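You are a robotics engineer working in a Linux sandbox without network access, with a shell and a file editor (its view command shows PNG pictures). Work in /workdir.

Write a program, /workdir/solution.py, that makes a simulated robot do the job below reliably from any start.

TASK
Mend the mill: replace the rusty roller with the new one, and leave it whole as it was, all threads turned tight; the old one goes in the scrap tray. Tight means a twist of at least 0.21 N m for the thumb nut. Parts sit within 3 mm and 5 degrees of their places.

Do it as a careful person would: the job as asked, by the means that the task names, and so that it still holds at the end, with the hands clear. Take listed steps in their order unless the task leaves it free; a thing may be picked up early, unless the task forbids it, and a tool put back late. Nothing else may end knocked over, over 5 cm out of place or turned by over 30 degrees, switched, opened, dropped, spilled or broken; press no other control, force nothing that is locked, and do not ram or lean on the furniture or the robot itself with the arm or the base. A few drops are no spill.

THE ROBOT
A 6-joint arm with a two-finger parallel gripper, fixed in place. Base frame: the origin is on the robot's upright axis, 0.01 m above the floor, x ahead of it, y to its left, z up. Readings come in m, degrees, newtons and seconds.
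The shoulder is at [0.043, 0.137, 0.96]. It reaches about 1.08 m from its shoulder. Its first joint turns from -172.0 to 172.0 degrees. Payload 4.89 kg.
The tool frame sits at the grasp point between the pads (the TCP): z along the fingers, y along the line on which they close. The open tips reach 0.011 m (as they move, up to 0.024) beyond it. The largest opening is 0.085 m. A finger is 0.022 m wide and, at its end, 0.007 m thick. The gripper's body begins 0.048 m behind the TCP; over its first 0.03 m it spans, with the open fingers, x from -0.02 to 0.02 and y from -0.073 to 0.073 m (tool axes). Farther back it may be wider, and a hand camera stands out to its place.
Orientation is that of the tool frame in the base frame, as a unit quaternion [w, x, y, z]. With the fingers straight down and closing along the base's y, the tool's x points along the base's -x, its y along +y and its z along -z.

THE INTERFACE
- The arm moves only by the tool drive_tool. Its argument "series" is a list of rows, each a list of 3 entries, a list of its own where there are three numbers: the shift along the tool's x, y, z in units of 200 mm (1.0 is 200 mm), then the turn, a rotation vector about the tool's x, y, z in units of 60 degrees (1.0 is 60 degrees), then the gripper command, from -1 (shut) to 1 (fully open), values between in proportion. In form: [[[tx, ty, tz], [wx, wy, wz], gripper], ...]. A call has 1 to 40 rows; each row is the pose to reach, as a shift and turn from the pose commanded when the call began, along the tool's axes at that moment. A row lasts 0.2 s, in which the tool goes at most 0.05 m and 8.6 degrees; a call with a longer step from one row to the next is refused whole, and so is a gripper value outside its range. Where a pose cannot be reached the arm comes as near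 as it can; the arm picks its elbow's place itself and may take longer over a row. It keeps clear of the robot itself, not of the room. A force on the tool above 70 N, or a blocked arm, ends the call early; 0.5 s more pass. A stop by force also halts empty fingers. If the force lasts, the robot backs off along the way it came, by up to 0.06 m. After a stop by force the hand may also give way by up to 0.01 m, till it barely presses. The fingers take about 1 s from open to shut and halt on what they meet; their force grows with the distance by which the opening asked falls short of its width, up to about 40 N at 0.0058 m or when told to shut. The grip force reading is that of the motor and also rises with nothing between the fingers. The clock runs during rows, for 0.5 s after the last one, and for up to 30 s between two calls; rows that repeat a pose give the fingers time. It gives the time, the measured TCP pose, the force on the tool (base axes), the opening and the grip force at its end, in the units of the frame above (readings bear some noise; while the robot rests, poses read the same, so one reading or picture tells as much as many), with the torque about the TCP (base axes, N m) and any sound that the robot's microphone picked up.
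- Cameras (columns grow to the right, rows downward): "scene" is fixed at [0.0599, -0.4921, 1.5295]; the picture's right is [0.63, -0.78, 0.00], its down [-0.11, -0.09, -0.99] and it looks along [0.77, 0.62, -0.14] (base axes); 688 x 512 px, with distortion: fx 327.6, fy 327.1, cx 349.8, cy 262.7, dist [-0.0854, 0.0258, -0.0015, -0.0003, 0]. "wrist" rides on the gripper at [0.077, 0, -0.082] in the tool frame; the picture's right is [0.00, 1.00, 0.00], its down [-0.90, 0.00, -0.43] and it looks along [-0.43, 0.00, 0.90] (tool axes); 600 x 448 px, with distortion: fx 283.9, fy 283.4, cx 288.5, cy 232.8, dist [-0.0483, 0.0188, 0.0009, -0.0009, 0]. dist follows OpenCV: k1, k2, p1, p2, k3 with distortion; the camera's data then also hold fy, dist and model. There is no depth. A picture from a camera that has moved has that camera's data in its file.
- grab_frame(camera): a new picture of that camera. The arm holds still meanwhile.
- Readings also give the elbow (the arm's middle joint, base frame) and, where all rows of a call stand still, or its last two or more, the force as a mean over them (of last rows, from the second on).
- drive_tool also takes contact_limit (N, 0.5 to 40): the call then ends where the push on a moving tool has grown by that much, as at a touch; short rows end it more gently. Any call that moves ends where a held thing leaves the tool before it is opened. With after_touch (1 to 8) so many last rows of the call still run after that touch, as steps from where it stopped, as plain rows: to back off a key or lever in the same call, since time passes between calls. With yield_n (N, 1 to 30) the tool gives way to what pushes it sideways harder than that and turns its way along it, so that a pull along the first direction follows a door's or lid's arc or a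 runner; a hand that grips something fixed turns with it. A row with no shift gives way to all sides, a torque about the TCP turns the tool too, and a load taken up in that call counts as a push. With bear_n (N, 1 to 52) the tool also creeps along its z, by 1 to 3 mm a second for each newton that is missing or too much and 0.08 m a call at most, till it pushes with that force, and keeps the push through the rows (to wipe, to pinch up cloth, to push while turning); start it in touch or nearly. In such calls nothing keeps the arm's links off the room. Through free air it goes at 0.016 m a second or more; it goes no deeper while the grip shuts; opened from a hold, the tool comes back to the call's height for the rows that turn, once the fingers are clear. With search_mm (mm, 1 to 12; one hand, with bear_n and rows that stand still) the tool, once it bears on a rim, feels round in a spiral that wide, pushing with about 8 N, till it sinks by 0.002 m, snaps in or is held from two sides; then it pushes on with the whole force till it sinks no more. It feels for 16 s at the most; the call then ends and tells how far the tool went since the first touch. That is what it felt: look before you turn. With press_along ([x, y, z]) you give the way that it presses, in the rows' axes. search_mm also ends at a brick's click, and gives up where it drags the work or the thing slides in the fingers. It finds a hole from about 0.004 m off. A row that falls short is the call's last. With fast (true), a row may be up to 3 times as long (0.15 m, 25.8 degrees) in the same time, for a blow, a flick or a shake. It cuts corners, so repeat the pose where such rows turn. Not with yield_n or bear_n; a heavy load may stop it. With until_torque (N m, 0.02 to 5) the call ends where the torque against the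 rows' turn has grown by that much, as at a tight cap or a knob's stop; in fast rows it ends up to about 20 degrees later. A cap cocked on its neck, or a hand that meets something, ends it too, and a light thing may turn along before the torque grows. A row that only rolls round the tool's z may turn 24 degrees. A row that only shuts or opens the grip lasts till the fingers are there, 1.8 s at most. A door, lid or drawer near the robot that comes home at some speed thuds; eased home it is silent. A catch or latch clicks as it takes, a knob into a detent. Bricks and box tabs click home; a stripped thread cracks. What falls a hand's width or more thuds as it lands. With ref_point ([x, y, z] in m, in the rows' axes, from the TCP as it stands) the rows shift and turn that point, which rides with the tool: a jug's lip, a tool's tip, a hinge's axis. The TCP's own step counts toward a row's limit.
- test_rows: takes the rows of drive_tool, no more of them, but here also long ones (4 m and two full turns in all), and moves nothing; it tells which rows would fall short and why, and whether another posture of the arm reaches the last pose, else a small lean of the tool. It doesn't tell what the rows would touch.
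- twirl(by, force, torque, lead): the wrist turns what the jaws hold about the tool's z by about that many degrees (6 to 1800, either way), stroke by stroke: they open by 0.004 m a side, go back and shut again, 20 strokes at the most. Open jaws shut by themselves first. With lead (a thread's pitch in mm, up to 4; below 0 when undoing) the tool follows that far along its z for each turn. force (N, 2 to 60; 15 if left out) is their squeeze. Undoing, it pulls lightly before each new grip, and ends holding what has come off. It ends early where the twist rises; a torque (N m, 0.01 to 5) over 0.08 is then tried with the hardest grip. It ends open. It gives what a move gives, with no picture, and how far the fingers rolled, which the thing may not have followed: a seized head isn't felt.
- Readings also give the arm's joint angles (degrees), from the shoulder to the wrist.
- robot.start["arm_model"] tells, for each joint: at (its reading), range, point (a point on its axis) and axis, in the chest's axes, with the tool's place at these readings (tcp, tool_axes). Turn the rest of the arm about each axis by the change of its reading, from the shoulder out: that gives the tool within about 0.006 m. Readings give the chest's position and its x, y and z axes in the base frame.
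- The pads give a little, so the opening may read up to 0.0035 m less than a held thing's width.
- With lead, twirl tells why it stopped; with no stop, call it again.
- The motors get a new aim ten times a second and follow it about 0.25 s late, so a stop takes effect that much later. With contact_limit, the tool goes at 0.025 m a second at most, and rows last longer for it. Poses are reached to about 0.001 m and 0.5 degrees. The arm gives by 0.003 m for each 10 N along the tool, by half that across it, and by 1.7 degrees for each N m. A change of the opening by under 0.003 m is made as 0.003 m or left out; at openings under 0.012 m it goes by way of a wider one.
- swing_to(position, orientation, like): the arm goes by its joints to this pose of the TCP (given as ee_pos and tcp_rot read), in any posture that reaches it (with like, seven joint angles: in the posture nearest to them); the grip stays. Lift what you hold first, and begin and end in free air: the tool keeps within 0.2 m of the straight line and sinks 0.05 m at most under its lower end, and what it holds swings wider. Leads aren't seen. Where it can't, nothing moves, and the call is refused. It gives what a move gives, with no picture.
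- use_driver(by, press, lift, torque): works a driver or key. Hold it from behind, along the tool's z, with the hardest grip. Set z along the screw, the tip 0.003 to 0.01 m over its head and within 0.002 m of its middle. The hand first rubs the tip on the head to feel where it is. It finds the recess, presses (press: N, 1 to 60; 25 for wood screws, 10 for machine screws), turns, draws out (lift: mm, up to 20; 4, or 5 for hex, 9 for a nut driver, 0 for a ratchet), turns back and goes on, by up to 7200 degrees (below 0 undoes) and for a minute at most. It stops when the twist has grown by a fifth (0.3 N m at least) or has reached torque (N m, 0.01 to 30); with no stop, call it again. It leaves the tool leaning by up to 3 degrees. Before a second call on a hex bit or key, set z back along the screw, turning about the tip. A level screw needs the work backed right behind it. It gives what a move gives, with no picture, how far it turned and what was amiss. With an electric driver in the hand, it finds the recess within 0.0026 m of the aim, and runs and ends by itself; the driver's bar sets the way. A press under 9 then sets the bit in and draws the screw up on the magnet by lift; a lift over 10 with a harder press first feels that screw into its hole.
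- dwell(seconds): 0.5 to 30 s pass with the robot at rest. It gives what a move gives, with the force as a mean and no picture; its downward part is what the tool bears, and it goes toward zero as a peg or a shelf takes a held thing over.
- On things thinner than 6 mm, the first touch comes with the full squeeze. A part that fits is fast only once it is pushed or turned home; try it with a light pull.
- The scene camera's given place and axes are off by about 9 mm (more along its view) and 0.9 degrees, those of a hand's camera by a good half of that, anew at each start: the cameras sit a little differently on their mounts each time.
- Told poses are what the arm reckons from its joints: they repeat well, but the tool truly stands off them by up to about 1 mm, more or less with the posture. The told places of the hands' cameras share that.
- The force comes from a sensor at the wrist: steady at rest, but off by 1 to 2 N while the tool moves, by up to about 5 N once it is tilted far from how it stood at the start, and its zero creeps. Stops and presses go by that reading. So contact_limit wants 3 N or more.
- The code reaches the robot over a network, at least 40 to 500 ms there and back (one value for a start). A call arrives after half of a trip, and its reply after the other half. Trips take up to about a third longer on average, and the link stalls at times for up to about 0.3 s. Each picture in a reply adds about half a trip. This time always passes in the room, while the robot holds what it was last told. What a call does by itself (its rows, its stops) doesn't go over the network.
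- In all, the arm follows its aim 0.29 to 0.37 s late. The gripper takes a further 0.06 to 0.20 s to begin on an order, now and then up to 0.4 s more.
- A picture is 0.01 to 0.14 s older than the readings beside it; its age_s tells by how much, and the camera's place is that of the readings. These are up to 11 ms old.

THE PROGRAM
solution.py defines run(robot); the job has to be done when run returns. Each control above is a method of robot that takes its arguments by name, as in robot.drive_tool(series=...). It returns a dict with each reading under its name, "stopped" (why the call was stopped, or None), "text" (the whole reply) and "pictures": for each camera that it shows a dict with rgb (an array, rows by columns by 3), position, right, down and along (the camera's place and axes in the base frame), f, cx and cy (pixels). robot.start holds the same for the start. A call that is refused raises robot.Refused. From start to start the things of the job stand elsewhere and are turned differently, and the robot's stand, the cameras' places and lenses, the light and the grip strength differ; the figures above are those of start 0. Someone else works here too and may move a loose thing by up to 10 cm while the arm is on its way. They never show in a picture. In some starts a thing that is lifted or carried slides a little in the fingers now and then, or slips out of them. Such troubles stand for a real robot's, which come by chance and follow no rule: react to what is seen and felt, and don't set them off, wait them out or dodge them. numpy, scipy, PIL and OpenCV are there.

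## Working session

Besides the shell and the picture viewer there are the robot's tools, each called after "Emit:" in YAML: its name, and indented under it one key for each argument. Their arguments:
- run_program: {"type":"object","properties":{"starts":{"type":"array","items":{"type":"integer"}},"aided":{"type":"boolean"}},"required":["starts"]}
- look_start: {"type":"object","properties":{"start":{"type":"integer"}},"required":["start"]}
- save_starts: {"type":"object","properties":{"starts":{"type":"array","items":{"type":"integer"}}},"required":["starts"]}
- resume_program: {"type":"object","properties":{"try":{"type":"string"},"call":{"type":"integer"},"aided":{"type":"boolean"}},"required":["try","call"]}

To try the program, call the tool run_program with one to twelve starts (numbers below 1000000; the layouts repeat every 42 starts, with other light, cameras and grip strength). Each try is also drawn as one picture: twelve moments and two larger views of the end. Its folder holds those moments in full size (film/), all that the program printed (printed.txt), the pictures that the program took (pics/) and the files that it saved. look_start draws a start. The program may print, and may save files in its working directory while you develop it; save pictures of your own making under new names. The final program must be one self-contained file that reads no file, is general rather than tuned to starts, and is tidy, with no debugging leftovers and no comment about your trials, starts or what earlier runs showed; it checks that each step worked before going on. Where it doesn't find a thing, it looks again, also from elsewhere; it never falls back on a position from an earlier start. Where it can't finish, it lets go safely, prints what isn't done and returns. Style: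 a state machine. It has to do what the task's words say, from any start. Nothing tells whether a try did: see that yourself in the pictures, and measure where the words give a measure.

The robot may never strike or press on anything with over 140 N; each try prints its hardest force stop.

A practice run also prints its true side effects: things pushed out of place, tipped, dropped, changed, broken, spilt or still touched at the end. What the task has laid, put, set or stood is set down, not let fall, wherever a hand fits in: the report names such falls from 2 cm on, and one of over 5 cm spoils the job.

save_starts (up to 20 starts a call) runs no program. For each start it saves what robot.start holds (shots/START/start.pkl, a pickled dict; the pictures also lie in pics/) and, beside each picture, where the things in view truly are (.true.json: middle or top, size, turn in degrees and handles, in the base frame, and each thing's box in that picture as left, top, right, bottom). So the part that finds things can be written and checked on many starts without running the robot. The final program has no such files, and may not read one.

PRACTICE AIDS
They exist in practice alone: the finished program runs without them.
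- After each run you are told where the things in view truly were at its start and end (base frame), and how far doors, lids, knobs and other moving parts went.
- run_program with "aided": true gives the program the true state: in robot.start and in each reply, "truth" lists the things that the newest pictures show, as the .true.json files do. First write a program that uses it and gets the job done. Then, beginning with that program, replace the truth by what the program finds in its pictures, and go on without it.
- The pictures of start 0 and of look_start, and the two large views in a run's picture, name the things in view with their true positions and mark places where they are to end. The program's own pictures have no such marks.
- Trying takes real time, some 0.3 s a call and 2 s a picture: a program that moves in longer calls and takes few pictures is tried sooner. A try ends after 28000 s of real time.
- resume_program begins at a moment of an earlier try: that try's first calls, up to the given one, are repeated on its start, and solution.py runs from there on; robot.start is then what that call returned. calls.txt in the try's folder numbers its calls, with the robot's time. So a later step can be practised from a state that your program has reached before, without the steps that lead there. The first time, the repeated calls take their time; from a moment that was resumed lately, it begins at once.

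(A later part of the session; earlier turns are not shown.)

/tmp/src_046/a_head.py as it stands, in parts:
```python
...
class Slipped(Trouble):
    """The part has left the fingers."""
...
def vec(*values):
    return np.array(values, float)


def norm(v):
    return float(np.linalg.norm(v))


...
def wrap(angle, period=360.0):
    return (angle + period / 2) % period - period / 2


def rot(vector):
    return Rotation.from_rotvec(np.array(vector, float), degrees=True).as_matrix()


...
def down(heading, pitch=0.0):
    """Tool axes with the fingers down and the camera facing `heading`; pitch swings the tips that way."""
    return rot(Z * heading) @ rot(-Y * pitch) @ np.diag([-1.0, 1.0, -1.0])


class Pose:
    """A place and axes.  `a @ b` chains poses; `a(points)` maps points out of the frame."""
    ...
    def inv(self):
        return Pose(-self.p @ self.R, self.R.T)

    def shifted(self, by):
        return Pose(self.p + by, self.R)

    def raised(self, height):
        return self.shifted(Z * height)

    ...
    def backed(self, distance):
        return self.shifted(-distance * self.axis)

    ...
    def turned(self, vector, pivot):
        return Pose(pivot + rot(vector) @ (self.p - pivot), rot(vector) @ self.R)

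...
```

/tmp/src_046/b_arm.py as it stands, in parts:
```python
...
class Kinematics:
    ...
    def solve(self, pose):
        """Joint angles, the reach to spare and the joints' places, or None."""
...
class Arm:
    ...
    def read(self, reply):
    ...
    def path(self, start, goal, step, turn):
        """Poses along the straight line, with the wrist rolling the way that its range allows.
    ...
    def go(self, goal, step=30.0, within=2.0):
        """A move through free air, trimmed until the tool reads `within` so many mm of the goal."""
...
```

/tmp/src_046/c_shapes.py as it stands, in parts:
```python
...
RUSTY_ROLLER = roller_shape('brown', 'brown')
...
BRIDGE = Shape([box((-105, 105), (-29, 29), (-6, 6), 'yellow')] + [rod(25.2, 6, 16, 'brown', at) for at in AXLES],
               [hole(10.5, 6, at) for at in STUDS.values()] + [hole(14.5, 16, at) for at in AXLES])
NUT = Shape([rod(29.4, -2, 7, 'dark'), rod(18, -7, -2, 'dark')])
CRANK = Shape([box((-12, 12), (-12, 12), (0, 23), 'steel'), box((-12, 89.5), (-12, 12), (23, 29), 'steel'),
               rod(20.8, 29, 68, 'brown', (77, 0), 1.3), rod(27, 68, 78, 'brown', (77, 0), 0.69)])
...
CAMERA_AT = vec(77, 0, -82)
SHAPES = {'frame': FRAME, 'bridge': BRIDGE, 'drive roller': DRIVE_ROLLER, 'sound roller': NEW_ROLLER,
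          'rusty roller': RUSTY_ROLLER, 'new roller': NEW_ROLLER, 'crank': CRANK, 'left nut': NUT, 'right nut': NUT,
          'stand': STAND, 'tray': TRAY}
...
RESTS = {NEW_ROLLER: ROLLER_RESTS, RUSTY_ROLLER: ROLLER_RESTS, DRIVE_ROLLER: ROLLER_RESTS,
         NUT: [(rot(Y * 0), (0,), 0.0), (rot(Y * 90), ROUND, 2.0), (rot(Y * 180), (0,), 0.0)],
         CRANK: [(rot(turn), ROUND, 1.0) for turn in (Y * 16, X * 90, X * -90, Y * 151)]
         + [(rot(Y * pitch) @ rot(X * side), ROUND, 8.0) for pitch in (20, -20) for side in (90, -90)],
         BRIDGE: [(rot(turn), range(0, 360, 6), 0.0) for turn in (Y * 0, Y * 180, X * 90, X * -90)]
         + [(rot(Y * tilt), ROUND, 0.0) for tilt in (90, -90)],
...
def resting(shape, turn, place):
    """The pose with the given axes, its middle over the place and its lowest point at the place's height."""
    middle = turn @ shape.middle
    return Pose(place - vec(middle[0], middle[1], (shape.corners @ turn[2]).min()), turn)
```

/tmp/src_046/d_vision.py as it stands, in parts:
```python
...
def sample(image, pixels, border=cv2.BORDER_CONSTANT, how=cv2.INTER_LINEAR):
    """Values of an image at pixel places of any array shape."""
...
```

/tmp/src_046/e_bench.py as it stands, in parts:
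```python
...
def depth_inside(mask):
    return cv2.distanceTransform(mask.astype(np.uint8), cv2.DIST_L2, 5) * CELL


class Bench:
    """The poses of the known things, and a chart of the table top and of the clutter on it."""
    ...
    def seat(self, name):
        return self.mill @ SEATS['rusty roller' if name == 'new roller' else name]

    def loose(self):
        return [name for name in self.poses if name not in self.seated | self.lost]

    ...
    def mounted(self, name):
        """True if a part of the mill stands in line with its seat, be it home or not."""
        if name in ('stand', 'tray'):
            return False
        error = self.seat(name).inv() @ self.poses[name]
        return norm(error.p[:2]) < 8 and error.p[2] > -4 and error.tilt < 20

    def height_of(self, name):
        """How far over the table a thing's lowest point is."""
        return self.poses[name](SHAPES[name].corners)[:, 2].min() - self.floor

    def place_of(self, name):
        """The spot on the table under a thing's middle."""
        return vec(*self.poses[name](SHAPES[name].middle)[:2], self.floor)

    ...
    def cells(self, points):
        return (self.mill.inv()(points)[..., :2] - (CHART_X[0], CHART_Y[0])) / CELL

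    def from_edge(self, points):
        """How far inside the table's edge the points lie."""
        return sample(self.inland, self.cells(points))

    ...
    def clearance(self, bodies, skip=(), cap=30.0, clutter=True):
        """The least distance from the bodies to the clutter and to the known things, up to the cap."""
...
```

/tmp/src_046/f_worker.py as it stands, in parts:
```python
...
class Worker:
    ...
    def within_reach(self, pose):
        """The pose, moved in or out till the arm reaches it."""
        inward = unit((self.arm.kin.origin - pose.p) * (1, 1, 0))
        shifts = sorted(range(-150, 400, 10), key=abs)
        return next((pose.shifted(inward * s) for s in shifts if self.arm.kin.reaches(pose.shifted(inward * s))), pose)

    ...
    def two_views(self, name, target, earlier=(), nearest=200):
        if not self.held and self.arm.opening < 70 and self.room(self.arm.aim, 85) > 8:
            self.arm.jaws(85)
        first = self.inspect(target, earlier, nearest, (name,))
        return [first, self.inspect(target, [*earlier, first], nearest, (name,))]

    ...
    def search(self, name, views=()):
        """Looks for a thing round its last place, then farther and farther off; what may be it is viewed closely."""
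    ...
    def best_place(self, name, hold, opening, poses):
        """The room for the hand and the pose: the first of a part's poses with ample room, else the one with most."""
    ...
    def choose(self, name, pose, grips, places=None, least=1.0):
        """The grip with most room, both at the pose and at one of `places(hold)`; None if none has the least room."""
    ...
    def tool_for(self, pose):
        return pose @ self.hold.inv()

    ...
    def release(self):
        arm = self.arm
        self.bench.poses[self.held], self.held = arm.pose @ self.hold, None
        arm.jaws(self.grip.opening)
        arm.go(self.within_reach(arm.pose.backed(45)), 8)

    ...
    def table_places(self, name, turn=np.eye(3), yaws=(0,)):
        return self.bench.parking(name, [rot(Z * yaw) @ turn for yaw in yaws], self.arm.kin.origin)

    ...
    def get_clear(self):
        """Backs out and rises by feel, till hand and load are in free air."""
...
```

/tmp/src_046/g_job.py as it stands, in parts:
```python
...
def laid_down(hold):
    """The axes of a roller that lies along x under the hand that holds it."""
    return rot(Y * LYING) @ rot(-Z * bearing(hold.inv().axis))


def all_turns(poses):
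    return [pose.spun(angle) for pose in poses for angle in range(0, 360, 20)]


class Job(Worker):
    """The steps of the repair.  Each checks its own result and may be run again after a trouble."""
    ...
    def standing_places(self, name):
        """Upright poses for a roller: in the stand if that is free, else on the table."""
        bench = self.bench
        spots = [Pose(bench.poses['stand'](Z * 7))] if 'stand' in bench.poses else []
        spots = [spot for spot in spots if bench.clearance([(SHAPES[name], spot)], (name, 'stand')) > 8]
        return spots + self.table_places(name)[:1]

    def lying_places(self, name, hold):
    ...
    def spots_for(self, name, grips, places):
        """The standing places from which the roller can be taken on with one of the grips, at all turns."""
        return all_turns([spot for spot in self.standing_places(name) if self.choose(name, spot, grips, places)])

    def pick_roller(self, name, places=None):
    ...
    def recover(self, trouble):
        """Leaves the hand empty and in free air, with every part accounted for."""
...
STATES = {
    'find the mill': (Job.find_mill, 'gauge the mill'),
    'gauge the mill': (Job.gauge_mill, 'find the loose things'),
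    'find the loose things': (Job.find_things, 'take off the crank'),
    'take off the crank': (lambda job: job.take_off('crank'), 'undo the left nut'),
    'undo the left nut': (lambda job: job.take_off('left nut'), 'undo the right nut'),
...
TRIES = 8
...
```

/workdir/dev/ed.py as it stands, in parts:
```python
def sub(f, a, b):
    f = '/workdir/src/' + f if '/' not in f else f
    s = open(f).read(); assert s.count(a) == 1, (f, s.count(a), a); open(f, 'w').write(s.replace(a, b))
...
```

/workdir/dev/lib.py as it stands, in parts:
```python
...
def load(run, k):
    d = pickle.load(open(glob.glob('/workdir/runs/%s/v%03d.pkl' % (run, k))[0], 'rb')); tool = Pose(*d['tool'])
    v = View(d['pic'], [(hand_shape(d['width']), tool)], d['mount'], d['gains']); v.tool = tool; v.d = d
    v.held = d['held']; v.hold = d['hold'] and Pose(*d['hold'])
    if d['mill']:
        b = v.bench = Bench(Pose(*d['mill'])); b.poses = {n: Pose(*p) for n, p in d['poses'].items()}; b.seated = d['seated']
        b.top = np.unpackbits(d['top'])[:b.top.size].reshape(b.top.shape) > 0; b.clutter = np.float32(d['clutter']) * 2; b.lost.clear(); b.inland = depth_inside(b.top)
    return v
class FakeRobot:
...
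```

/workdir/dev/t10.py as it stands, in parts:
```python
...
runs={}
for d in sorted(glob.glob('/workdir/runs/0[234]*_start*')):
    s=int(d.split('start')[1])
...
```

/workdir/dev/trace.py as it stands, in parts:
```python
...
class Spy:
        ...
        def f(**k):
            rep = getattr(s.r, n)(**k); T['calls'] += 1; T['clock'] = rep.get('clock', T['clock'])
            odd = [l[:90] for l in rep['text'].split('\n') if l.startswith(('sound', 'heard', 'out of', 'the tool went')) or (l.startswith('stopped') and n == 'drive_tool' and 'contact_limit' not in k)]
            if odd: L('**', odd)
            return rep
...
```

```bash
cd /workdir && python - <<'E'
exec(open('dev/ed.py').read())
sub('g_job.py','''        """Upright poses for a roller: in the stand if that is free, else on the table."""
        bench = self.bench
        spots = [Pose(bench.poses['stand'](Z * 7))] if 'stand' in bench.poses else []
        spots = [spot for spot in spots if bench.clearance([(SHAPES[name], spot)], (name, 'stand')) > 8]
        return spots + self.table_places(name)[:1]
''','''        """Upright poses for a roller: in the stand if that is free, then well apart on the table, the best first."""
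        bench = self.bench
        spots = [Pose(bench.poses['stand'](Z * 7))] if 'stand' in bench.poses else []
        spots = [spot for spot in spots if bench.clearance([(SHAPES[name], spot)], (name, 'stand')) > 8]
        for pose in self.table_places(name):
            if all(norm(pose.p - spot.p) > 55 for spot in spots):
                spots.append(pose)
        return spots[:30]
''')
sub('g_job.py','''        """The standing places from which the roller can be taken on with one of the grips, at all turns."""
        return all_turns([spot for spot in self.standing_places(name) if self.choose(name, spot, grips, places)])
''','''        """The first standing places from which the roller can be taken on with one of the grips, at all turns."""
        spots = (spot for spot in self.standing_places(name) if self.choose(name, spot, grips, places, least=2))
        return all_turns(islice(spots, 3))
''')
E
cat > dev/layouts.py <<'E'
# collect the bench of every layout as found before the crank comes off
exec(open('/workdir/dev/lib.py').read())
import re
out={}
for d in sorted(glob.glob('/workdir/runs/0[34]*_start*')):
    s=int(d.split('start')[1])
    if os.path.exists(d+'/log.txt'):
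        m=re.search(r' p(\d+) +== take off the crank',open(d+'/log.txt').read())
        if m and os.path.exists(d+'/v%03d.pkl'%(int(m[1])+1)):
            e=pickle.load(open(d+'/v%03d.pkl'%(int(m[1])+1),'rb')); e.pop('pic'); e['run']=os.path.basename(d)
            if 'new roller' in e['poses'] and e['clutter'].shape==Bench(Pose()).top.shape: out[s%42]=e
pickle.dump(out,open('/workdir/dev/layouts.pkl','wb')); print(len(out), sorted(set(range(42))-set(out)))
for l,e in sorted(out.items()):
    m=Pose(*e['mill']); q=lambda n:m.inv()@Pose(*e['poses'][n])
    print(l,e['run'][:3],'r%d'%norm(m.p[:2]),'N',q('new roller').p[:2].round().astype(int),'t%d'%q('new roller').tilt,'T',q('tray').p[:2].round().astype(int),end=' | ')
E
python dev/layouts.py
```

```text
42 []
0 045 r852 N [ 115 -118] t0 T [415  11] | 1 045 r727 N [ 98 -94] t0 T [343  10] | 2 045 r718 N [ 142 -108] t0 T [374 -31] | 3 045 r739 N [167 -66] t0 T [350 -16] | 4 045 r855 N [192 -95] t0 T [369  82] | 5 045 r771 N [189  61] t0 T [383  55] | 6 045 r806 N [249 112] t0 T [379 -55] | 7 045 r746 N [76 90] t0 T [374  23] | 8 045 r868 N [135 116] t0 T [376  37] | 9 045 r721 N [ 216 -139] t0 T [352  29] | 10 044 r755 N [303   9] t63 T [442   8] | 11 041 r872 N [182  88] t0 T [366 -27] | 12 038 r733 N [161 -50] t0 T [340  31] | 13 041 r859 N [   3 -146] t0 T [311  39] | 14 047 r790 N [170  -6] t0 T [353   6] | 15 047 r815 N [ 166 -121] t0 T [413 -13] | 16 038 r786 N [180  55] t0 T [364  42] | 17 038 r746 N [139 -83] t0 T [411  42] | 18 044 r731 N [184  -9] t84 T [387 -66] | 19 040 r849 N [167 -70] t0 T [409 -32] | 20 040 r792 N [  28 -103] t0 T [367  49] | 21 040 r864 N [ -74 -103] t0 T [ 177 -122] | 22 041 r872 N [188 -31] t54 T [393 -12] | 23 040 r723 N [156 -98] t0 T [354  22] | 24 040 r722 N [182 -15] t84 T [380 -49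] | 25 040 r713 N [ 187 -119] t0 T [413 -13] | 26 040 r750 N [218 -75] t83 T [360  -1] | 27 041 r757 N [-34  99] t0 T [354 -36] | 28 040 r807 N [162 -90] t0 T [424 -10] | 29 040 r810 N [174 107] t0 T [319  58] | 30 040 r694 N [170  88] t0 T [375  64] | 31 044 r709 N [259 -90] t0 T [373 -42] | 32 044 r746 N [ 138 -114] t0 T [383  40] | 33 044 r821 N [146  88] t0 T [396  69] | 34 044 r736 N [100  82] t0 T [394 -40] | 35 044 r847 N [-101 -145] t0 T [341 -39] | 36 041 r869 N [238  35] t0 T [387 -64] | 37 045 r745 N [221  52] t0 T [410  18] | 38 044 r774 N [ 117 -110] t0 T [366 -51] | 39 045 r797 N [  35 -144] t0 T [403  -5] | 40 044 r706 N [254   9] t86 T [354 -50] | 41 044 r718 N [169 -66] t85 T [369  -8] | 
```

```bash
cd /workdir && cat > dev/paper.py <<'E'
# the job on paper: ideal sensing and contact, real planning.  usage: paper.py MODE first last   (MODE: plain, move, drop)
import os; os.environ['OMP_NUM_THREADS']=os.environ['OPENBLAS_NUM_THREADS']='1'
exec(open('/workdir/dev/lib.py').read())
cv2.setNumThreads(1)
import multiprocessing as mp, traceback, types
LAY=pickle.load(open('/workdir/dev/layouts.pkl','rb'))
class PArm(Arm):
    job=None; grip_width=0
    def drive(s, poses, **o):
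        s.stopped=''; s.fell_short=False
        for p in poses:
            k=s.kin.solve(p)
            if not k or k['spare']<-1 or abs(k['roll'])>179: s.fell_short=True; s.aim=s.pose; return False
            moved=norm(p.p-s.pose.p); s.pose=s.aim=p
            if s.job.held: s.job.carried(moved)
        return True
    def jaws(s,o): s.opening=float(o); s.width=max(float(o),s.grip_width); s.held_width=0
    def twirl(s,way,**o):
        s.pose=s.aim=s.aim.raised(-7.5*way); return 'come off' if way<0 else 'rose to the torque'
class PJob(Job):
    def __init__(s, lay, rng, mode, verbose=False):
        Job.__init__(s, FakeRobot(1)); s.arm=PArm(FakeRobot(1)); s.arm.job=s; s.rng=rng; s.mode=mode; s.notes=[]; s.verbose=verbose
        d=LAY[lay]; b=s.bench=Bench(Pose(*d['mill'])); b.poses={n:Pose(*p) for n,p in d['poses'].items()}; b.poses['crank']=b.seat('crank')
        b.top=np.unpackbits(d['top'])[:b.top.size].reshape(b.top.shape)>0; b.clutter=np.float32(d['clutter'])*2; b.lost.clear()
        t=np.zeros(b.top.shape,np.uint8); cv2.fillConvexPoly(t,cv2.convexHull(cv2.findNonZero(np.uint8(b.top))),1); b.inland=depth_inside(t)
        if mode!='plain':
            dz=rng.uniform(868,888)-b.mill.p[2]; b.mill=b.mill.raised(dz); b.floor+=dz; b.grid=b.grid+Z*dz; b.poses={n:p.raised(dz) for n,p in b.poses.items()}
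        s.arm.pose=s.arm.aim=s.within_reach(b.mill@Pose([88,0,150],down(180))); s.drops=0 if mode!='drop' else 2; s.moves=0 if mode=='plain' else 3 if mode=='move' else 1
    def note(s,*a):
        s.notes.append(' '.join(map(str,a)))
        if s.verbose: print(s.notes[-1])
    def ms(s,p): q=s.bench.mill.inv()@p; return '%s y%d t%d'%(q.p.round().astype(int),q.yaw,q.tilt)
    def carried(s,d):
        if s.drops and s.rng.random()<d/2500: s.drops-=1; raise Slipped('slip '+s.held)
    def reach_for(s,name,*a):
        b=s.bench
        if s.moves and s.rng.random()<0.2:
            names=[n for n in b.loose() if n!='stand' and b.height_of(n)<3 and not (n=='tray' and 'rusty roller' in b.loose() and s.in_tray())]
            n=name if name in names and s.rng.random()<0.5 else names[s.rng.integers(len(names))] if names else None
            for _ in range(30 if n else 0):
                p=b.poses[n].turned(Z*s.rng.uniform(-25,25),b.place_of(n)).shifted(rot(Z*s.rng.uniform(0,360))[:,0]*s.rng.uniform(30,100))
                if b.clearance([(SHAPES[n],p)],(n,))>8 and b.from_edge(p(SHAPES[n].corners)).min()>20 and sample(np.uint8(b.top),b.cells(p(SHAPES[n].corners))).all():
                    b.poses[n]=p; s.moves-=1; s.note('MOVE',n,s.ms(p)); break
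        Job.reach_for(s,name,*a)
    def in_tray(s): return norm((s.bench.place_of('rusty roller')-s.bench.place_of('tray')))<60
    def see(s): return types.SimpleNamespace(eye=Pose(s.arm.pose(CAMERA_AT)))
    def confirm(s,n,v): return True
    def unmoved(s,n,v): return True
    def all_as_known(s,v,p): return True
    def search(s,n,views=()): s.two_views(n,s.bench.place_of(n),(),320); s.bench.lost.discard(n)
    def sight_hold(s,v,h,slid): return h,1.0
    def take(s,n): s.arm.grip_width=s.grip.width; Job.take(s,n); s.arm.grip_width=0
    def set_down(s,pose): s.arm.go(s.tool_for(pose)); n=s.held; s.release(); s.verbose and print('   down',n,s.ms(pose))
    def insert(s,seat,entry,**k): s.arm.go(s.tool_for(seat)); s.verbose and print('   in',s.held,s.ms(seat)); return 0.0
    def sits(s,n,views=None):
        b=s.bench; views or s.two_views(n,b.seat(n)(Z*100 if 'roller' in n else SHAPES[n].middle),nearest=160)
        if b.mounted(n): b.poses[n]=b.seat(n); b.seated.add(n)
        return b.mounted(n)
    def find_fallen(s):
        b,n,last,r=s.bench,s.held,s.arm.pose@s.hold,s.rng; sh=SHAPES[n]; s.held=None; s.arm.width=0
        near=[p for p in (s.taken_from,b.seat(n)) if norm((p.p-last.p)[:2])<5 and last.p[2]-p.p[2]<12]
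        pose=near[0] if near else None; k=0
        while pose is None:
            k+=1; turns={NUT:[0,0,1,2],CRANK:[0,1,1,2,2,3],BRIDGE:[0,0,1]}.get(sh,[1]); turn=RESTS[sh][r.choice(turns)][0]
            if 'roller' in n: turn=turn@rot(Z*r.uniform(0,360))
            spot=vec(*(last(sh.middle)[:2]+r.normal(0,50+k/3,2)),b.floor); p=resting(sh,rot(Z*r.uniform(0,360))@turn,spot)
            if sh is NUT and (abs(b.mill.inv()(spot)[:2])<(100,50)).all(): p=p.raised(28.5)
            if sh is not BRIDGE and (abs(b.poses['tray'].inv()(spot)[:2])<(50,95)).all(): p=p.raised(4.6)
            if b.clearance([(sh,p)])>0.3 and b.from_edge(p(sh.corners)).min()>10: pose=p
        b.poses[n]=pose; s.note('FELL',n,s.ms(pose)); s.get_clear(); s.search(n)
def play(a, verbose=False, keep=None):
    mode,k=a; t0=time.process_time(); job=PJob(k%42,np.random.default_rng(k),mode,verbose); state,troubles='take off the crank',[]
    if keep is not None: keep.append(job)
    try:
        while state and len(troubles)<TRIES:
            step,following=STATES[state]; verbose and print('==',state,'%.0f'%(time.process_time()-t0))
            try:
                if troubles: job.recover(troubles[-1])
                step(job); state,troubles=following,[]
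            except Trouble as e:
                troubles.append(e); isinstance(e,Slipped) or job.note('!%s: %s'%(state,e))
                if verbose and not isinstance(e,Slipped): print('     ',' < '.join(f.name for f in traceback.extract_tb(e.__traceback__)[::-1]))
                if len(troubles)>=4 and len({str(t) for t in troubles[-4:]})==1: break
    except Exception: job.note(traceback.format_exc()[-400:])
    notes=[n for i,n in enumerate(job.notes) if n not in job.notes[:i]]
    return '%s %d L%d %s %.0fs %s'%(mode,k,k%42,'FAIL' if state else 'warn' if any(n[0]=='!' for n in notes) else 'ok',time.process_time()-t0,' | '.join(notes))
if __name__=='__main__' and len(sys.argv)>2:
    if len(sys.argv)==3 and ',' not in sys.argv[2]: print(play((sys.argv[1],int(sys.argv[2])),True))
    else:
        ks=[int(x) for x in sys.argv[2].split(',') if x] if ',' in sys.argv[2] else range(int(sys.argv[2]),int(sys.argv[3]))
        with mp.Pool(2) as P:
            for r in P.imap_unordered(play,[(sys.argv[1],k) for k in ks]): print(r,flush=True)
E
time python dev/paper.py plain 14
```

```text
== take off the crank 0
   down crank [  47  143 -132] y-164 t15
== undo the left nut 0
   down left nut [-180   70 -128] y0 t0
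== undo the right nut 1
   down right nut [ 180   90 -128] y135 t0
== take off the bridge 1
   down bridge [-280   30 -129] y89 t0
== clear the tray 2
== draw the rusty roller 2
   down rusty roller [-120  130 -135] y38 t0
== scrap the rusty roller 6
   down rusty roller [ 343   73 -112] y-155 t85
== gather the parts 9
== fit the new roller 9
   in new roller [  34  -17 -120] y119 t0
== put on the bridge 10
   in bridge [0 0 0] y0 t0
== tighten the left nut 11
   in left nut [-88   0  20] y-5 t0
== tighten the right nut 11
   in right nut [88  0 20] y-130 t0
== seat the bushes 12
== put on the crank 12
   in crank [ 0 17 17] y-75 t0
== check the tray 13
== withdraw 13
plain 14 L14 ok 13s 
real	0m14.354s
user	0m14.141s
sys	0m0.130s
```

```bash
cd /workdir; python dev/paper.py plain 0 42 > /tmp/p_plain.txt; grep -c ' ok ' /tmp/p_plain.txt; grep -v ' ok ' /tmp/p_plain.txt | cut -c1-300; awk '{print $3,$5}' /tmp/p_plain.txt | tr '\n' ' '
```

```text
42
L0 11s L1 12s L2 11s L3 10s L4 11s L5 11s L6 10s L7 11s L8 10s L9 10s L11 10s L12 10s L13 9s L10 32s L15 9s L14 12s L16 11s L17 10s L19 9s L18 12s L20 10s L21 11s L23 9s L22 14s L25 9s L24 12s L26 10s L27 10s L28 9s L29 11s L30 10s L31 10s L32 9s L33 10s L34 11s L35 10s L36 9s L37 9s L39 9s L38 10s L41 10s L40 18s 
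```

```bash
cd /workdir && python dev/paper.py move 0 252 > /tmp/p_move.txt; grep -c ' ok ' /tmp/p_move.txt; grep -v ' ok ' /tmp/p_move.txt | sed -E 's/ +/ /g' | cut -c1-400
```

```text
Still running in the background as job /tmp/bash_jobs.1000/9f1d741d059a (pid 7717).
```

```bash
sleep 120; wc -l /tmp/p_move.txt; grep -c ' ok ' /tmp/p_move.txt; grep -v ' ok ' /tmp/p_move.txt | sed -E 's/ +/ /g' | cut -c1-400
```

```text
252 /tmp/p_move.txt
224
move 33 L33 warn 16s MOVE crank [ -99 175 -132] y-127 t15 | !put on the crank: the hand has no room at the crank | MOVE crank [-182 100 -132] y-131 t16
move 44 L2 warn 16s MOVE right nut [ 132 131 -128] y-16 t0 | MOVE crank [ -3 146 -132] y-144 t16 | !put on the crank: the hand has no room at the crank | MOVE crank [ -36 113 -132] y-165 t15
move 46 L4 warn 15s MOVE new roller [ 148 -114 -135] y82 t0 | MOVE new roller [ 178 -130 -135] y82 t0 | MOVE crank [ 114 107 -132] y-45 t15 | !put on the crank: the hand has no room at the crank
move 61 L19 warn 13s MOVE bridge [-371 -37 -129] y95 t0 | MOVE crank [-187 -37 -132] y-51 t15 | !put on the crank: the hand has no room at the crank | MOVE crank [-199 -66 -132] y-51 t15
move 62 L20 warn 16s MOVE crank [-102 146 -132] y-129 t16 | !put on the crank: the hand has no room at the crank
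move 64 L22 FAIL 22s MOVE tray [ 482 31 -135] y27 t0 | MOVE new roller [ 158 -81 -128] y-174 t54 | !draw the rusty roller: there is no free place for the rusty roller
move 70 L28 warn 16s MOVE crank [-170 143 -132] y-142 t15 | MOVE left nut [ -61 183 -128] y69 t0 | !tighten the left nut: the hand has no room at the left nut
move 74 L32 warn 13s MOVE bridge [-288 5 -129] y113 t0 | MOVE crank [ -84 129 -132] y35 t15 | !put on the crank: the hand has no room at the crank
move 73 L31 warn 23s MOVE new roller [ 220 -103 -135] y35 t0 | MOVE new roller [ 170 -108 -135] y58 t0 | MOVE crank [ 11 98 -132] y-177 t15 | !put on the crank: the hand has no room at the crank
move 91 L7 warn 18s MOVE right nut [ 155 33 -128] y43 t0 | !tighten the right nut: the hand has no room at the right nut | MOVE right nut [ 144 65 -128] y46 t0
move 92 L8 FAIL 20s MOVE tray [ 353 124 -135] y-178 t0 | MOVE new roller [ 160 95 -135] y89 t0 | MOVE new roller [ 227 111 -135] y113 t0 | !draw the rusty roller: there is no free place for the rusty roller
move 106 L22 FAIL 22s MOVE tray [ 431 -24 -135] y7 t0 | MOVE tray [ 503 -4 -135] y-1 t0 | MOVE tray [ 496 28 -135] y-18 t0 | !draw the rusty roller: there is no free place for the rusty roller
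move 127 L1 warn 13s MOVE left nut [-256 111 -128] y22 t0 | !tighten the left nut: the hand has no room at the left nut
move 123 L39 warn 81s MOVE new roller [ -11 -151 -135] y42 t0 | MOVE crank [ 57 175 -132] y-160 t15 | !put on the crank: the hand has no room at the crank | MOVE crank [ 74 113 -132] y-173 t15
move 131 L5 warn 15s MOVE new roller [ 271 110 -135] y24 t0 | MOVE tray [ 333 -14 -135] y-10 t0 | MOVE crank [ -16 162 -132] y34 t16 | !put on the crank: the hand has no room at the crank
move 139 L13 FAIL 23s MOVE new roller [ 77 -106 -135] y43 t0 | MOVE tray [ 381 109 -135] y3 t0 | !scrap the rusty roller: the hand has no room at the rusty roller | MOVE bridge [-126 -124 -129] y9 t0 | !scrap the rusty roller: there is no free place for the rusty roller
move 149 L23 FAIL 26s MOVE tray [ 407 103 -135] y57 t0 | !draw the rusty roller: there is no free place for the rusty roller | MOVE crank [ 15 124 -132] y19 t15
move 152 L26 warn 15s MOVE tray [ 434 -58 -135] y-168 t0 | MOVE left nut [-139 49 -128] y22 t0 | !tighten the left nut: the hand has no room at the left nut | MOVE crank [ 121 97 -132] y-16 t15
move 162 L36 FAIL 54s MOVE left nut [ -67 -128 -128] y-16 t0 | MOVE right nut [ 96 -87 -128] y-18 t0 | !tighten the right nut: the hand has no room at the right nut | MOVE right nut [ 166 4 -128] y-73 t0
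move 170 L2 warn 13s MOVE left nut [-112 104 -128] y-23 t0 | MOVE bridge [-288 -65 -129] y69 t0 | MOVE crank [ -18 152 -132] y-153 t15 | !put on the crank: the hand has no room at the crank
move 183 L15 warn 13s MOVE new roller [ 221 -132 -135] y65 t0 | MOVE crank [ 124 141 -132] y-150 t15 | !put on the crank: there is no free way for the arm
move 190 L22 FAIL 23s MOVE tray [ 458 39 -135] y14 t0 | !draw the rusty roller: there is no free place for the rusty roller
move 195 L27 warn 15s MOVE tray [ 335 -12 -135] y178 t0 | MOVE right nut [ 241 147 -128] y-16 t0 | !tighten the right nut: the hand has no room at the right nut
move 214 L4 warn 27s MOVE new roller [ 114 -127 -135] y68 t0 | MOVE left nut [ -75 116 -128] y64 t0 | !tighten the left nut: the hand has no room at the left nut | MOVE crank [ 128 113 -132] y-52 t15 | !put on the crank: the hand has no room at the crank
move 221 L11 warn 26s MOVE right nut [ 101 -86 -128] y20 t0 | MOVE right nut [ 128 95 -128] y38 t0 | !tighten the right nut: the hand has no room at the right nut
move 225 L15 warn 19s MOVE crank [ 131 138 -132] y-144 t15 | !put on the crank: the hand has no room at the crank
move 231 L21 warn 15s MOVE right nut [ 133 77 -128] y5 t0 | !tighten the right nut: the hand has no room at the right nut
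move 239 L29 warn 28s MOVE crank [-192 34 -132] y76 t15 | MOVE left nut [-244 3 -128] y22 t0 | MOVE right nut [ -2 91 -128] y-55 t0 | !tighten the right nut: the hand has no room at the right nut
```

```bash
cd /workdir && cat > dev/moves.py <<'E'
exec(open('/workdir/dev/lib.py').read())
import re
n=0
for d in sorted(glob.glob('/workdir/runs/0[234]*_start*')):
    fs=sorted(glob.glob(d+'/v[0-9]*.pkl'))
    if len(fs)<60 or not os.path.exists(d+'/log.txt'): continue
    log=open(d+'/log.txt').read()
    if 'DROP' in log or 'Slipped' in log or 'Bumped' in log: continue
    n+=1; prev={}; out=[]
    for f in fs:
        e=pickle.load(open(f,'rb'))
        if not e.get('poses'): continue
        m=Pose(*e['mill']).inv(); cur={k:m@Pose(*p) for k,p in e['poses'].items()}
        for k in cur:
            if k in prev and norm((cur[k](SHAPES[k].middle)-prev[k](SHAPES[k].middle))[:2])>8: out.append('%s %s->%s %d dy%d'%(k,prev[k].p[:2].round().astype(int),cur[k].p[:2].round().astype(int),norm(cur[k].p-prev[k].p),wrap(cur[k].yaw-prev[k].yaw)))
        prev=cur
    if out: print(os.path.basename(d),re.sub(' +',' ','; '.join(out)))
print(n)
E
python dev/moves.py
```

```text
023_start153 left nut [-141 -129]->[ -54 -135] 87 dy157
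023_start167 left nut [-180 -110]->[-109 -160] 86 dy-104
032_start47 left nut [-130 30]->[-189 40] 59 dy1; left nut [-189 40]->[-130 30] 59 dy0; left nut [-130 30]->[-189 40] 59 dy2; left nut [-189 40]->[-130 30] 59 dy-2; left nut [-130 30]->[-188 40] 59 dy0; left nut [-188 40]->[-130 30] 59 dy0; left nut [-129 30]->[-189 40] 60 dy0; left nut [-189 40]->[-130 30] 59 dy-1; left nut [-130 30]->[-189 40] 60 dy-3; left nut [-189 40]->[-130 30] 59 dy-1; left nut [-129 30]->[-189 40] 60 dy-2; left nut [-189 40]->[-130 30] 60 dy0; left nut [-130 30]->[-22 65] 114 dy-93; left nut [-22 65]->[60 64] 82 dy0; left nut [50 65]->[69 64] 19 dy0
035_start30 crank [ 47 142]->[ 74 136] 27 dy-4; bridge [ 3 170]->[-54 149] 60 dy0; bridge [-51 150]->[ 5 172] 59 dy0; bridge [ -1 172]->[ 59 178] 59 dy0; bridge [ 55 179]->[104 214] 60 dy0
037_start212 left nut [-180 71]->[-133 115] 64 dy-138
037_start214 rusty roller [347 128]->[355 132] 8 dy-51
037_start216 rusty roller [364 11]->[357 9] 7 dy166
037_start217 rusty roller [360 90]->[376 94] 16 dy8
038_start215 left nut [-201 30]->[-279 61] 83 dy124
038_start221 rusty roller [364 41]->[372 44] 8 dy132
038_start222 rusty roller [327 79]->[319 77] 7 dy19
038_start226 rusty roller [332 104]->[349 113] 18 dy147
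038_start227 rusty roller [435 89]->[430 92] 6 dy157
040_start230 rusty roller [367 115]->[359 116] 8 dy51
040_start233 rusty roller [396 -29]->[391 -35] 7 dy167
040_start234 rusty roller [353 15]->[347 13] 6 dy8
040_start235 rusty roller [432 -56]->[425 -60] 7 dy170
040_start240 rusty roller [382 134]->[398 136] 16 dy15
044_start241 rusty roller [383 26]->[367 27] 15 dy-167
044_start244 rusty roller [357 18]->[362 23] 7 dy7
044_start250 rusty roller [363 20]->[356 22] 6 dy14
045_start258 rusty roller [361 11]->[354 9] 7 dy165
045_start259 rusty roller [360 91]->[342 90] 18 dy7
047_start267 rusty roller [380 50]->[392 61] 16 dy19
61
```

```bash
cd /workdir && cat > /tmp/t.py <<'E'
import sys; sys.argv=['x']
exec(open('/workdir/dev/paper.py').read())
for k in (64,92,106,139,149,190):
    keep=[]; play(('move',k),False,keep); j=keep[0]; b=j.bench; tray=b.poses['tray']; j.held=None
    print(k,j.ms(tray),'r %.0f'%norm((tray.p-j.arm.kin.origin)[:2]))
    res={}
    for lean in (55,65):
      for way0 in (1,-1):
        hold=Pose(Z*59,down(0,way0*lean)).backed(11).inv()
        for roll,across,along,slant,way in product((0,20,-20,35,-35),(0,20,-20),(0,24,-24),(0,),(90,-90)):
            p=resting(RUSTY_ROLLER,rot(Z*(tray.yaw+way+slant))@laid_down(hold)@rot(Z*roll),tray([across,along,4]))
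            res[(lean,way0,roll,across,along,way)]=round(j.best_place('rusty roller',hold,52,[p])[0])
    good=sorted([(v,k) for k,v in res.items() if v>1],reverse=True)
    print('   ',len(good),good[:6], max(res.values()))
E
python /tmp/t.py
```

```text
64 [ 482   31 -135] y27 t0 r 1069
    0 [] -50
92 [ 353  124 -135] y-178 t0 r 1043
    0 [] 0
106 [ 496   28 -135] y-18 t0 r 1074
    0 [] -99
139 [ 381  109 -135] y3 t0 r 1079
    0 [] -50
149 [ 407  103 -135] y57 t0 r 953
    0 [] 1
190 [ 458   39 -135] y14 t0 r 1062
    0 [] -3
```

```bash
cd /workdir && sed -i "s/names=\[n for n in b.loose() if n!='stand' and/names=[n for n in b.loose() if n not in ('stand','tray') and/" dev/paper.py && python dev/paper.py drop 0 168 > /tmp/p_drop.txt; grep -c ' ok ' /tmp/p_drop.txt
```

```text
Still running in the background as job /tmp/bash_jobs.1000/0e65d856f061 (pid 8296).
```

View /workdir/runs/046_start267/film.png

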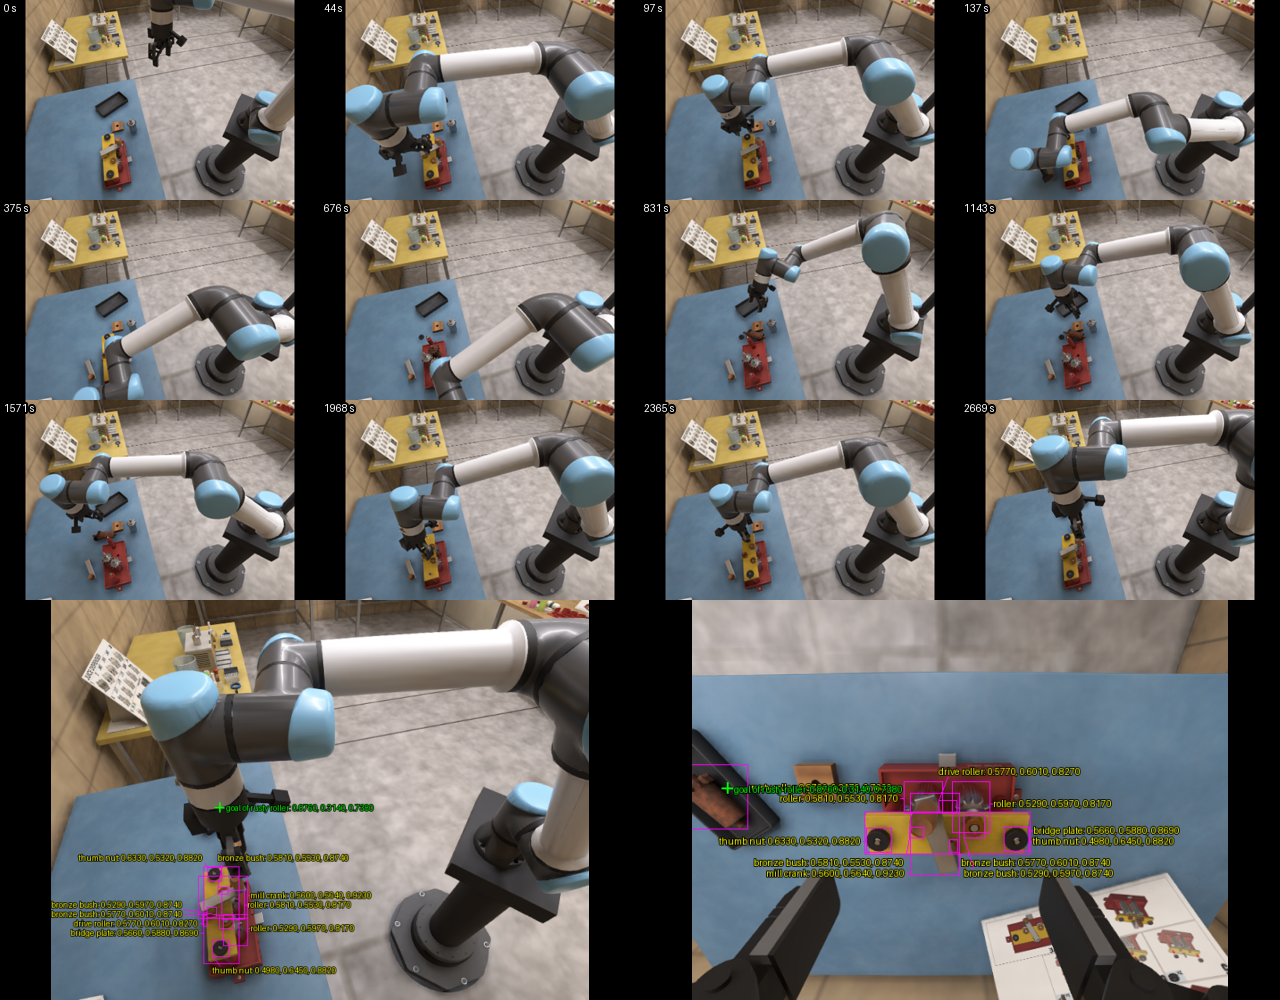

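```bash
cd /workdir && python - <<'E'
import cv2,glob,re,numpy as np
calls={int(l.split()[0]):(float(l.split()[1]),l.split()[3]) for l in open('runs/046_start267/calls.txt') if l[0].isdigit()}
fs=sorted((int(re.search(r'(\d+)_wrist',f)[1]),f) for f in glob.glob('runs/046_start267/pics/*_wrist.png'))
sel=[(k,f) for k,f in fs if k in calls and 740<calls[k][0]<1600]
print(len(sel),[k for k,f in sel])
# long calls
print([(k,round(calls[k][0]-calls[k-1][0])) for k in calls if k>1 and 740<calls[k][0]<1600 and calls[k][0]-calls[k-1][0]>6])
sel=sel[::max(1,len(sel)//20)][:20]
ims=[cv2.putText(cv2.resize(cv2.imread(f),(360,269)),'%d %ds'%(k,calls[k][0]),(4,16),0,0.55,(0,255,255),2) for k,f in sel]
cv2.imwrite('/tmp/o.png',np.vstack([np.hstack(ims[i:i+5]) for i in range(0,20,5)]))
E
```

```text
110 [225, 235, 236, 238, 258, 261, 264, 267, 270, 273, 278, 280, 291, 301, 305, 308, 311, 314, 317, 320, 323, 326, 330, 333, 336, 339, 342, 345, 349, 352, 355, 360, 362, 375, 379, 382, 385, 388, 391, 394, 397, 400, 403, 407, 410, 413, 416, 419, 422, 425, 429, 433, 435, 453, 456, 459, 462, 466, 469, 472, 475, 478, 481, 484, 487, 490, 493, 496, 499, 503, 506, 511, 513, 528, 531, 536, 539, 542, 545, 548, 551, 554, 557, 560, 563, 566, 570, 573, 576, 579, 583, 587, 589, 599, 602, 606, 609, 612, 615, 618, 621, 624, 627, 630, 633, 636, 639, 642, 645, 649]
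[(284, 8), (300, 7), (305, 7), (323, 8), (337, 9), (341, 7), (349, 7), (358, 7), (377, 7), (415, 7), (422, 8), (427, 7), (452, 7), (468, 9), (488, 7), (491, 7), (496, 8), (501, 7), (526, 7), (531, 7), (588, 7), (590, 7), (594, 7), (626, 8), (639, 21), (645, 12)]
```

View /tmp/o.png

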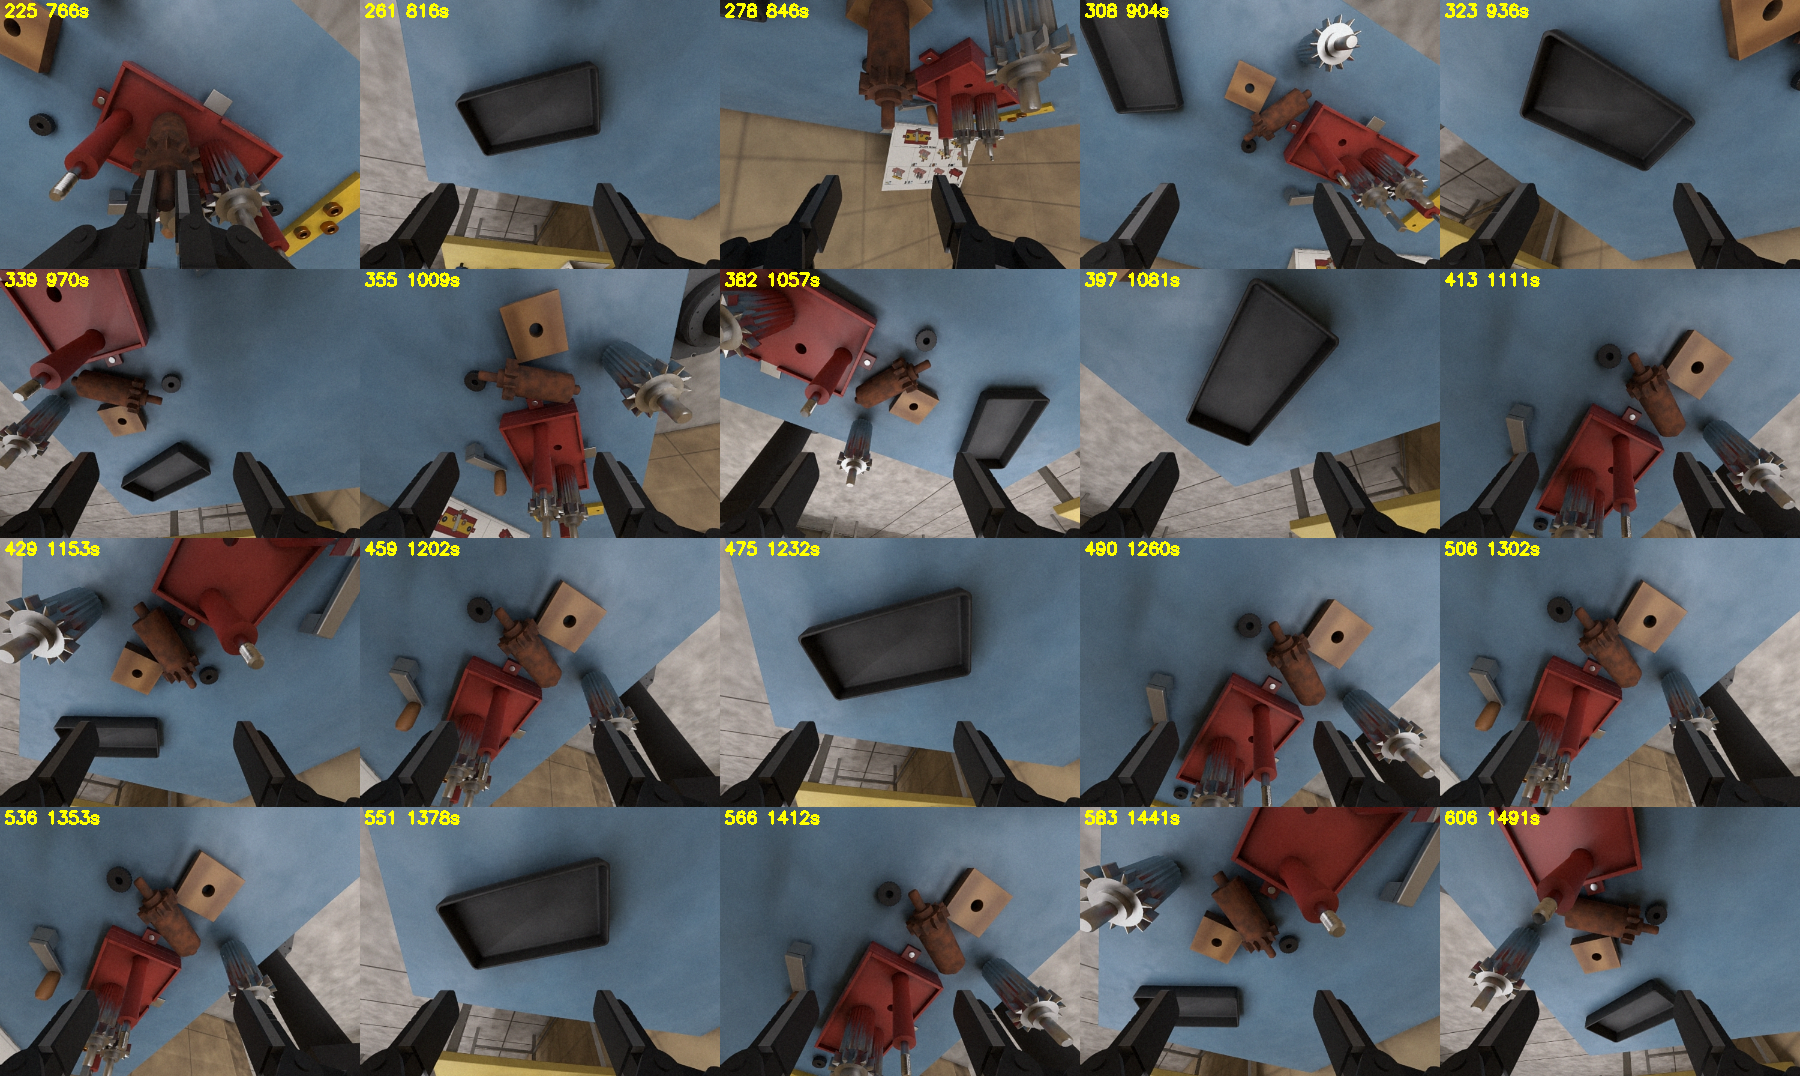

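```bash
sleep 540; wc -l /tmp/p_drop.txt; grep -c ' ok ' /tmp/p_drop.txt; grep -c ' warn ' /tmp/p_drop.txt; grep -o FELL /tmp/p_drop.txt | wc -l; grep FAIL /tmp/p_drop.txt | sed -E 's/ +/ /g' | cut -c1-420
```

```text
51 /tmp/p_drop.txt
44
1
68
drop 13 L13 FAIL 68s FELL left nut [ -57 13 -100] y-147 t0 | MOVE new roller [ -46 -130 -135] y17 t0 | FELL bridge [-330 -5 -119] y151 t180 | !put on the bridge: the hand has no room at the bridge
drop 18 L18 FAIL 145s MOVE right nut [ 139 67 -128] y23 t0 | FELL bridge [ 100 132 -119] y1 t180 | FELL bridge [ 92 187 -119] y141 t180 | !put on the bridge: the hand has no room at the bridge | !put on the bridge: a guarded move is out of reach
drop 28 L28 FAIL 201s FELL rusty roller [ 267 -168 -116] y150 t85 | FELL bridge [-383 46 -119] y176 t180 | MOVE crank [-113 121 -132] y-122 t15 | !put on the bridge: the hand has no room at the bridge
drop 21 L21 FAIL 622s FELL crank [-100 55 -25] y160 t150 | !take off the crank: there is no free place for the crank
drop 39 L39 FAIL 65s MOVE crank [ -49 125 -132] y176 t15 | FELL new roller [ -75 -167 -116] y131 t85 | !put on the crank: the hand has no room at the crank
drop 31 L31 FAIL 569s MOVE new roller [ 249 -134 -135] y37 t0 | FELL bridge [ 55 297 -119] y104 t180 | FELL rusty roller [-122 -84 -115] y63 t85 | !put on the bridge: the hand has no room at the bridge | !put on the bridge: there is no free way for the arm | !put on the bridge: there is no place to look from
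```

```bash
cd /workdir; timeout 500 python dev/paper.py drop 39 | tail -22 | cut -c1-200; awk '{print $2":"$5}' /tmp/p_drop.txt | tr '\n' ' '
```

```text
   down crank [  48  127 -132] y176 t15
   down crank [  48  127 -132] y176 t15
!put on the crank: the hand has no room at the crank
      reach_for < reach_for < pick < put_on < <lambda> < play
== put on the crank 47
   down crank [  48  127 -132] y176 t15
   down crank [  48  127 -132] y176 t15
   down crank [  48  127 -132] y176 t15
   down crank [  48  127 -132] y176 t15
   down crank [  48  127 -132] y176 t15
   down crank [  48  127 -132] y176 t15
!put on the crank: the hand has no room at the crank
      reach_for < reach_for < pick < put_on < <lambda> < play
== put on the crank 61
   down crank [  48  127 -132] y176 t15
   down crank [  48  127 -132] y176 t15
!put on the crank: the hand has no room at the crank
      reach_for < reach_for < draw_out < set_upright < pick < put_on < <lambda> < play
== put on the crank 69
!put on the crank: the hand has no room at the crank
      reach_for < reach_for < draw_out < set_upright < pick < put_on < <lambda> < play
drop 39 L39 FAIL 74s MOVE crank [ -49  125 -132] y176 t15 | FELL new roller [ -75 -167 -116] y131 t85 | !put on the crank: the hand has no room at the crank
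1:13s 0:18s 2:90s 4:18s 5:21s 6:11s 7:31s 8:13s 9:16s 3:201s 11:13s 10:42s 12:31s 13:68s 14:96s 15:36s 17:11s 16:61s 19:19s 20:52s 18:145s 22:11s 23:11s 24:17s 25:12s 26:55s 27:176s 28:201s 29:14s 30:27s 21:622s 32:10s 33:11s 34:18s 35:37s 36:15s 37:39s 38:81s 39:65s 40:31s 41:37s 42:30s 43:10s 44:71s 45:13s 46:11s 47:12s 31:569s 48:13s 49:71s 51:31s 52:50s 53:21s 54:12s 55:15s 
```

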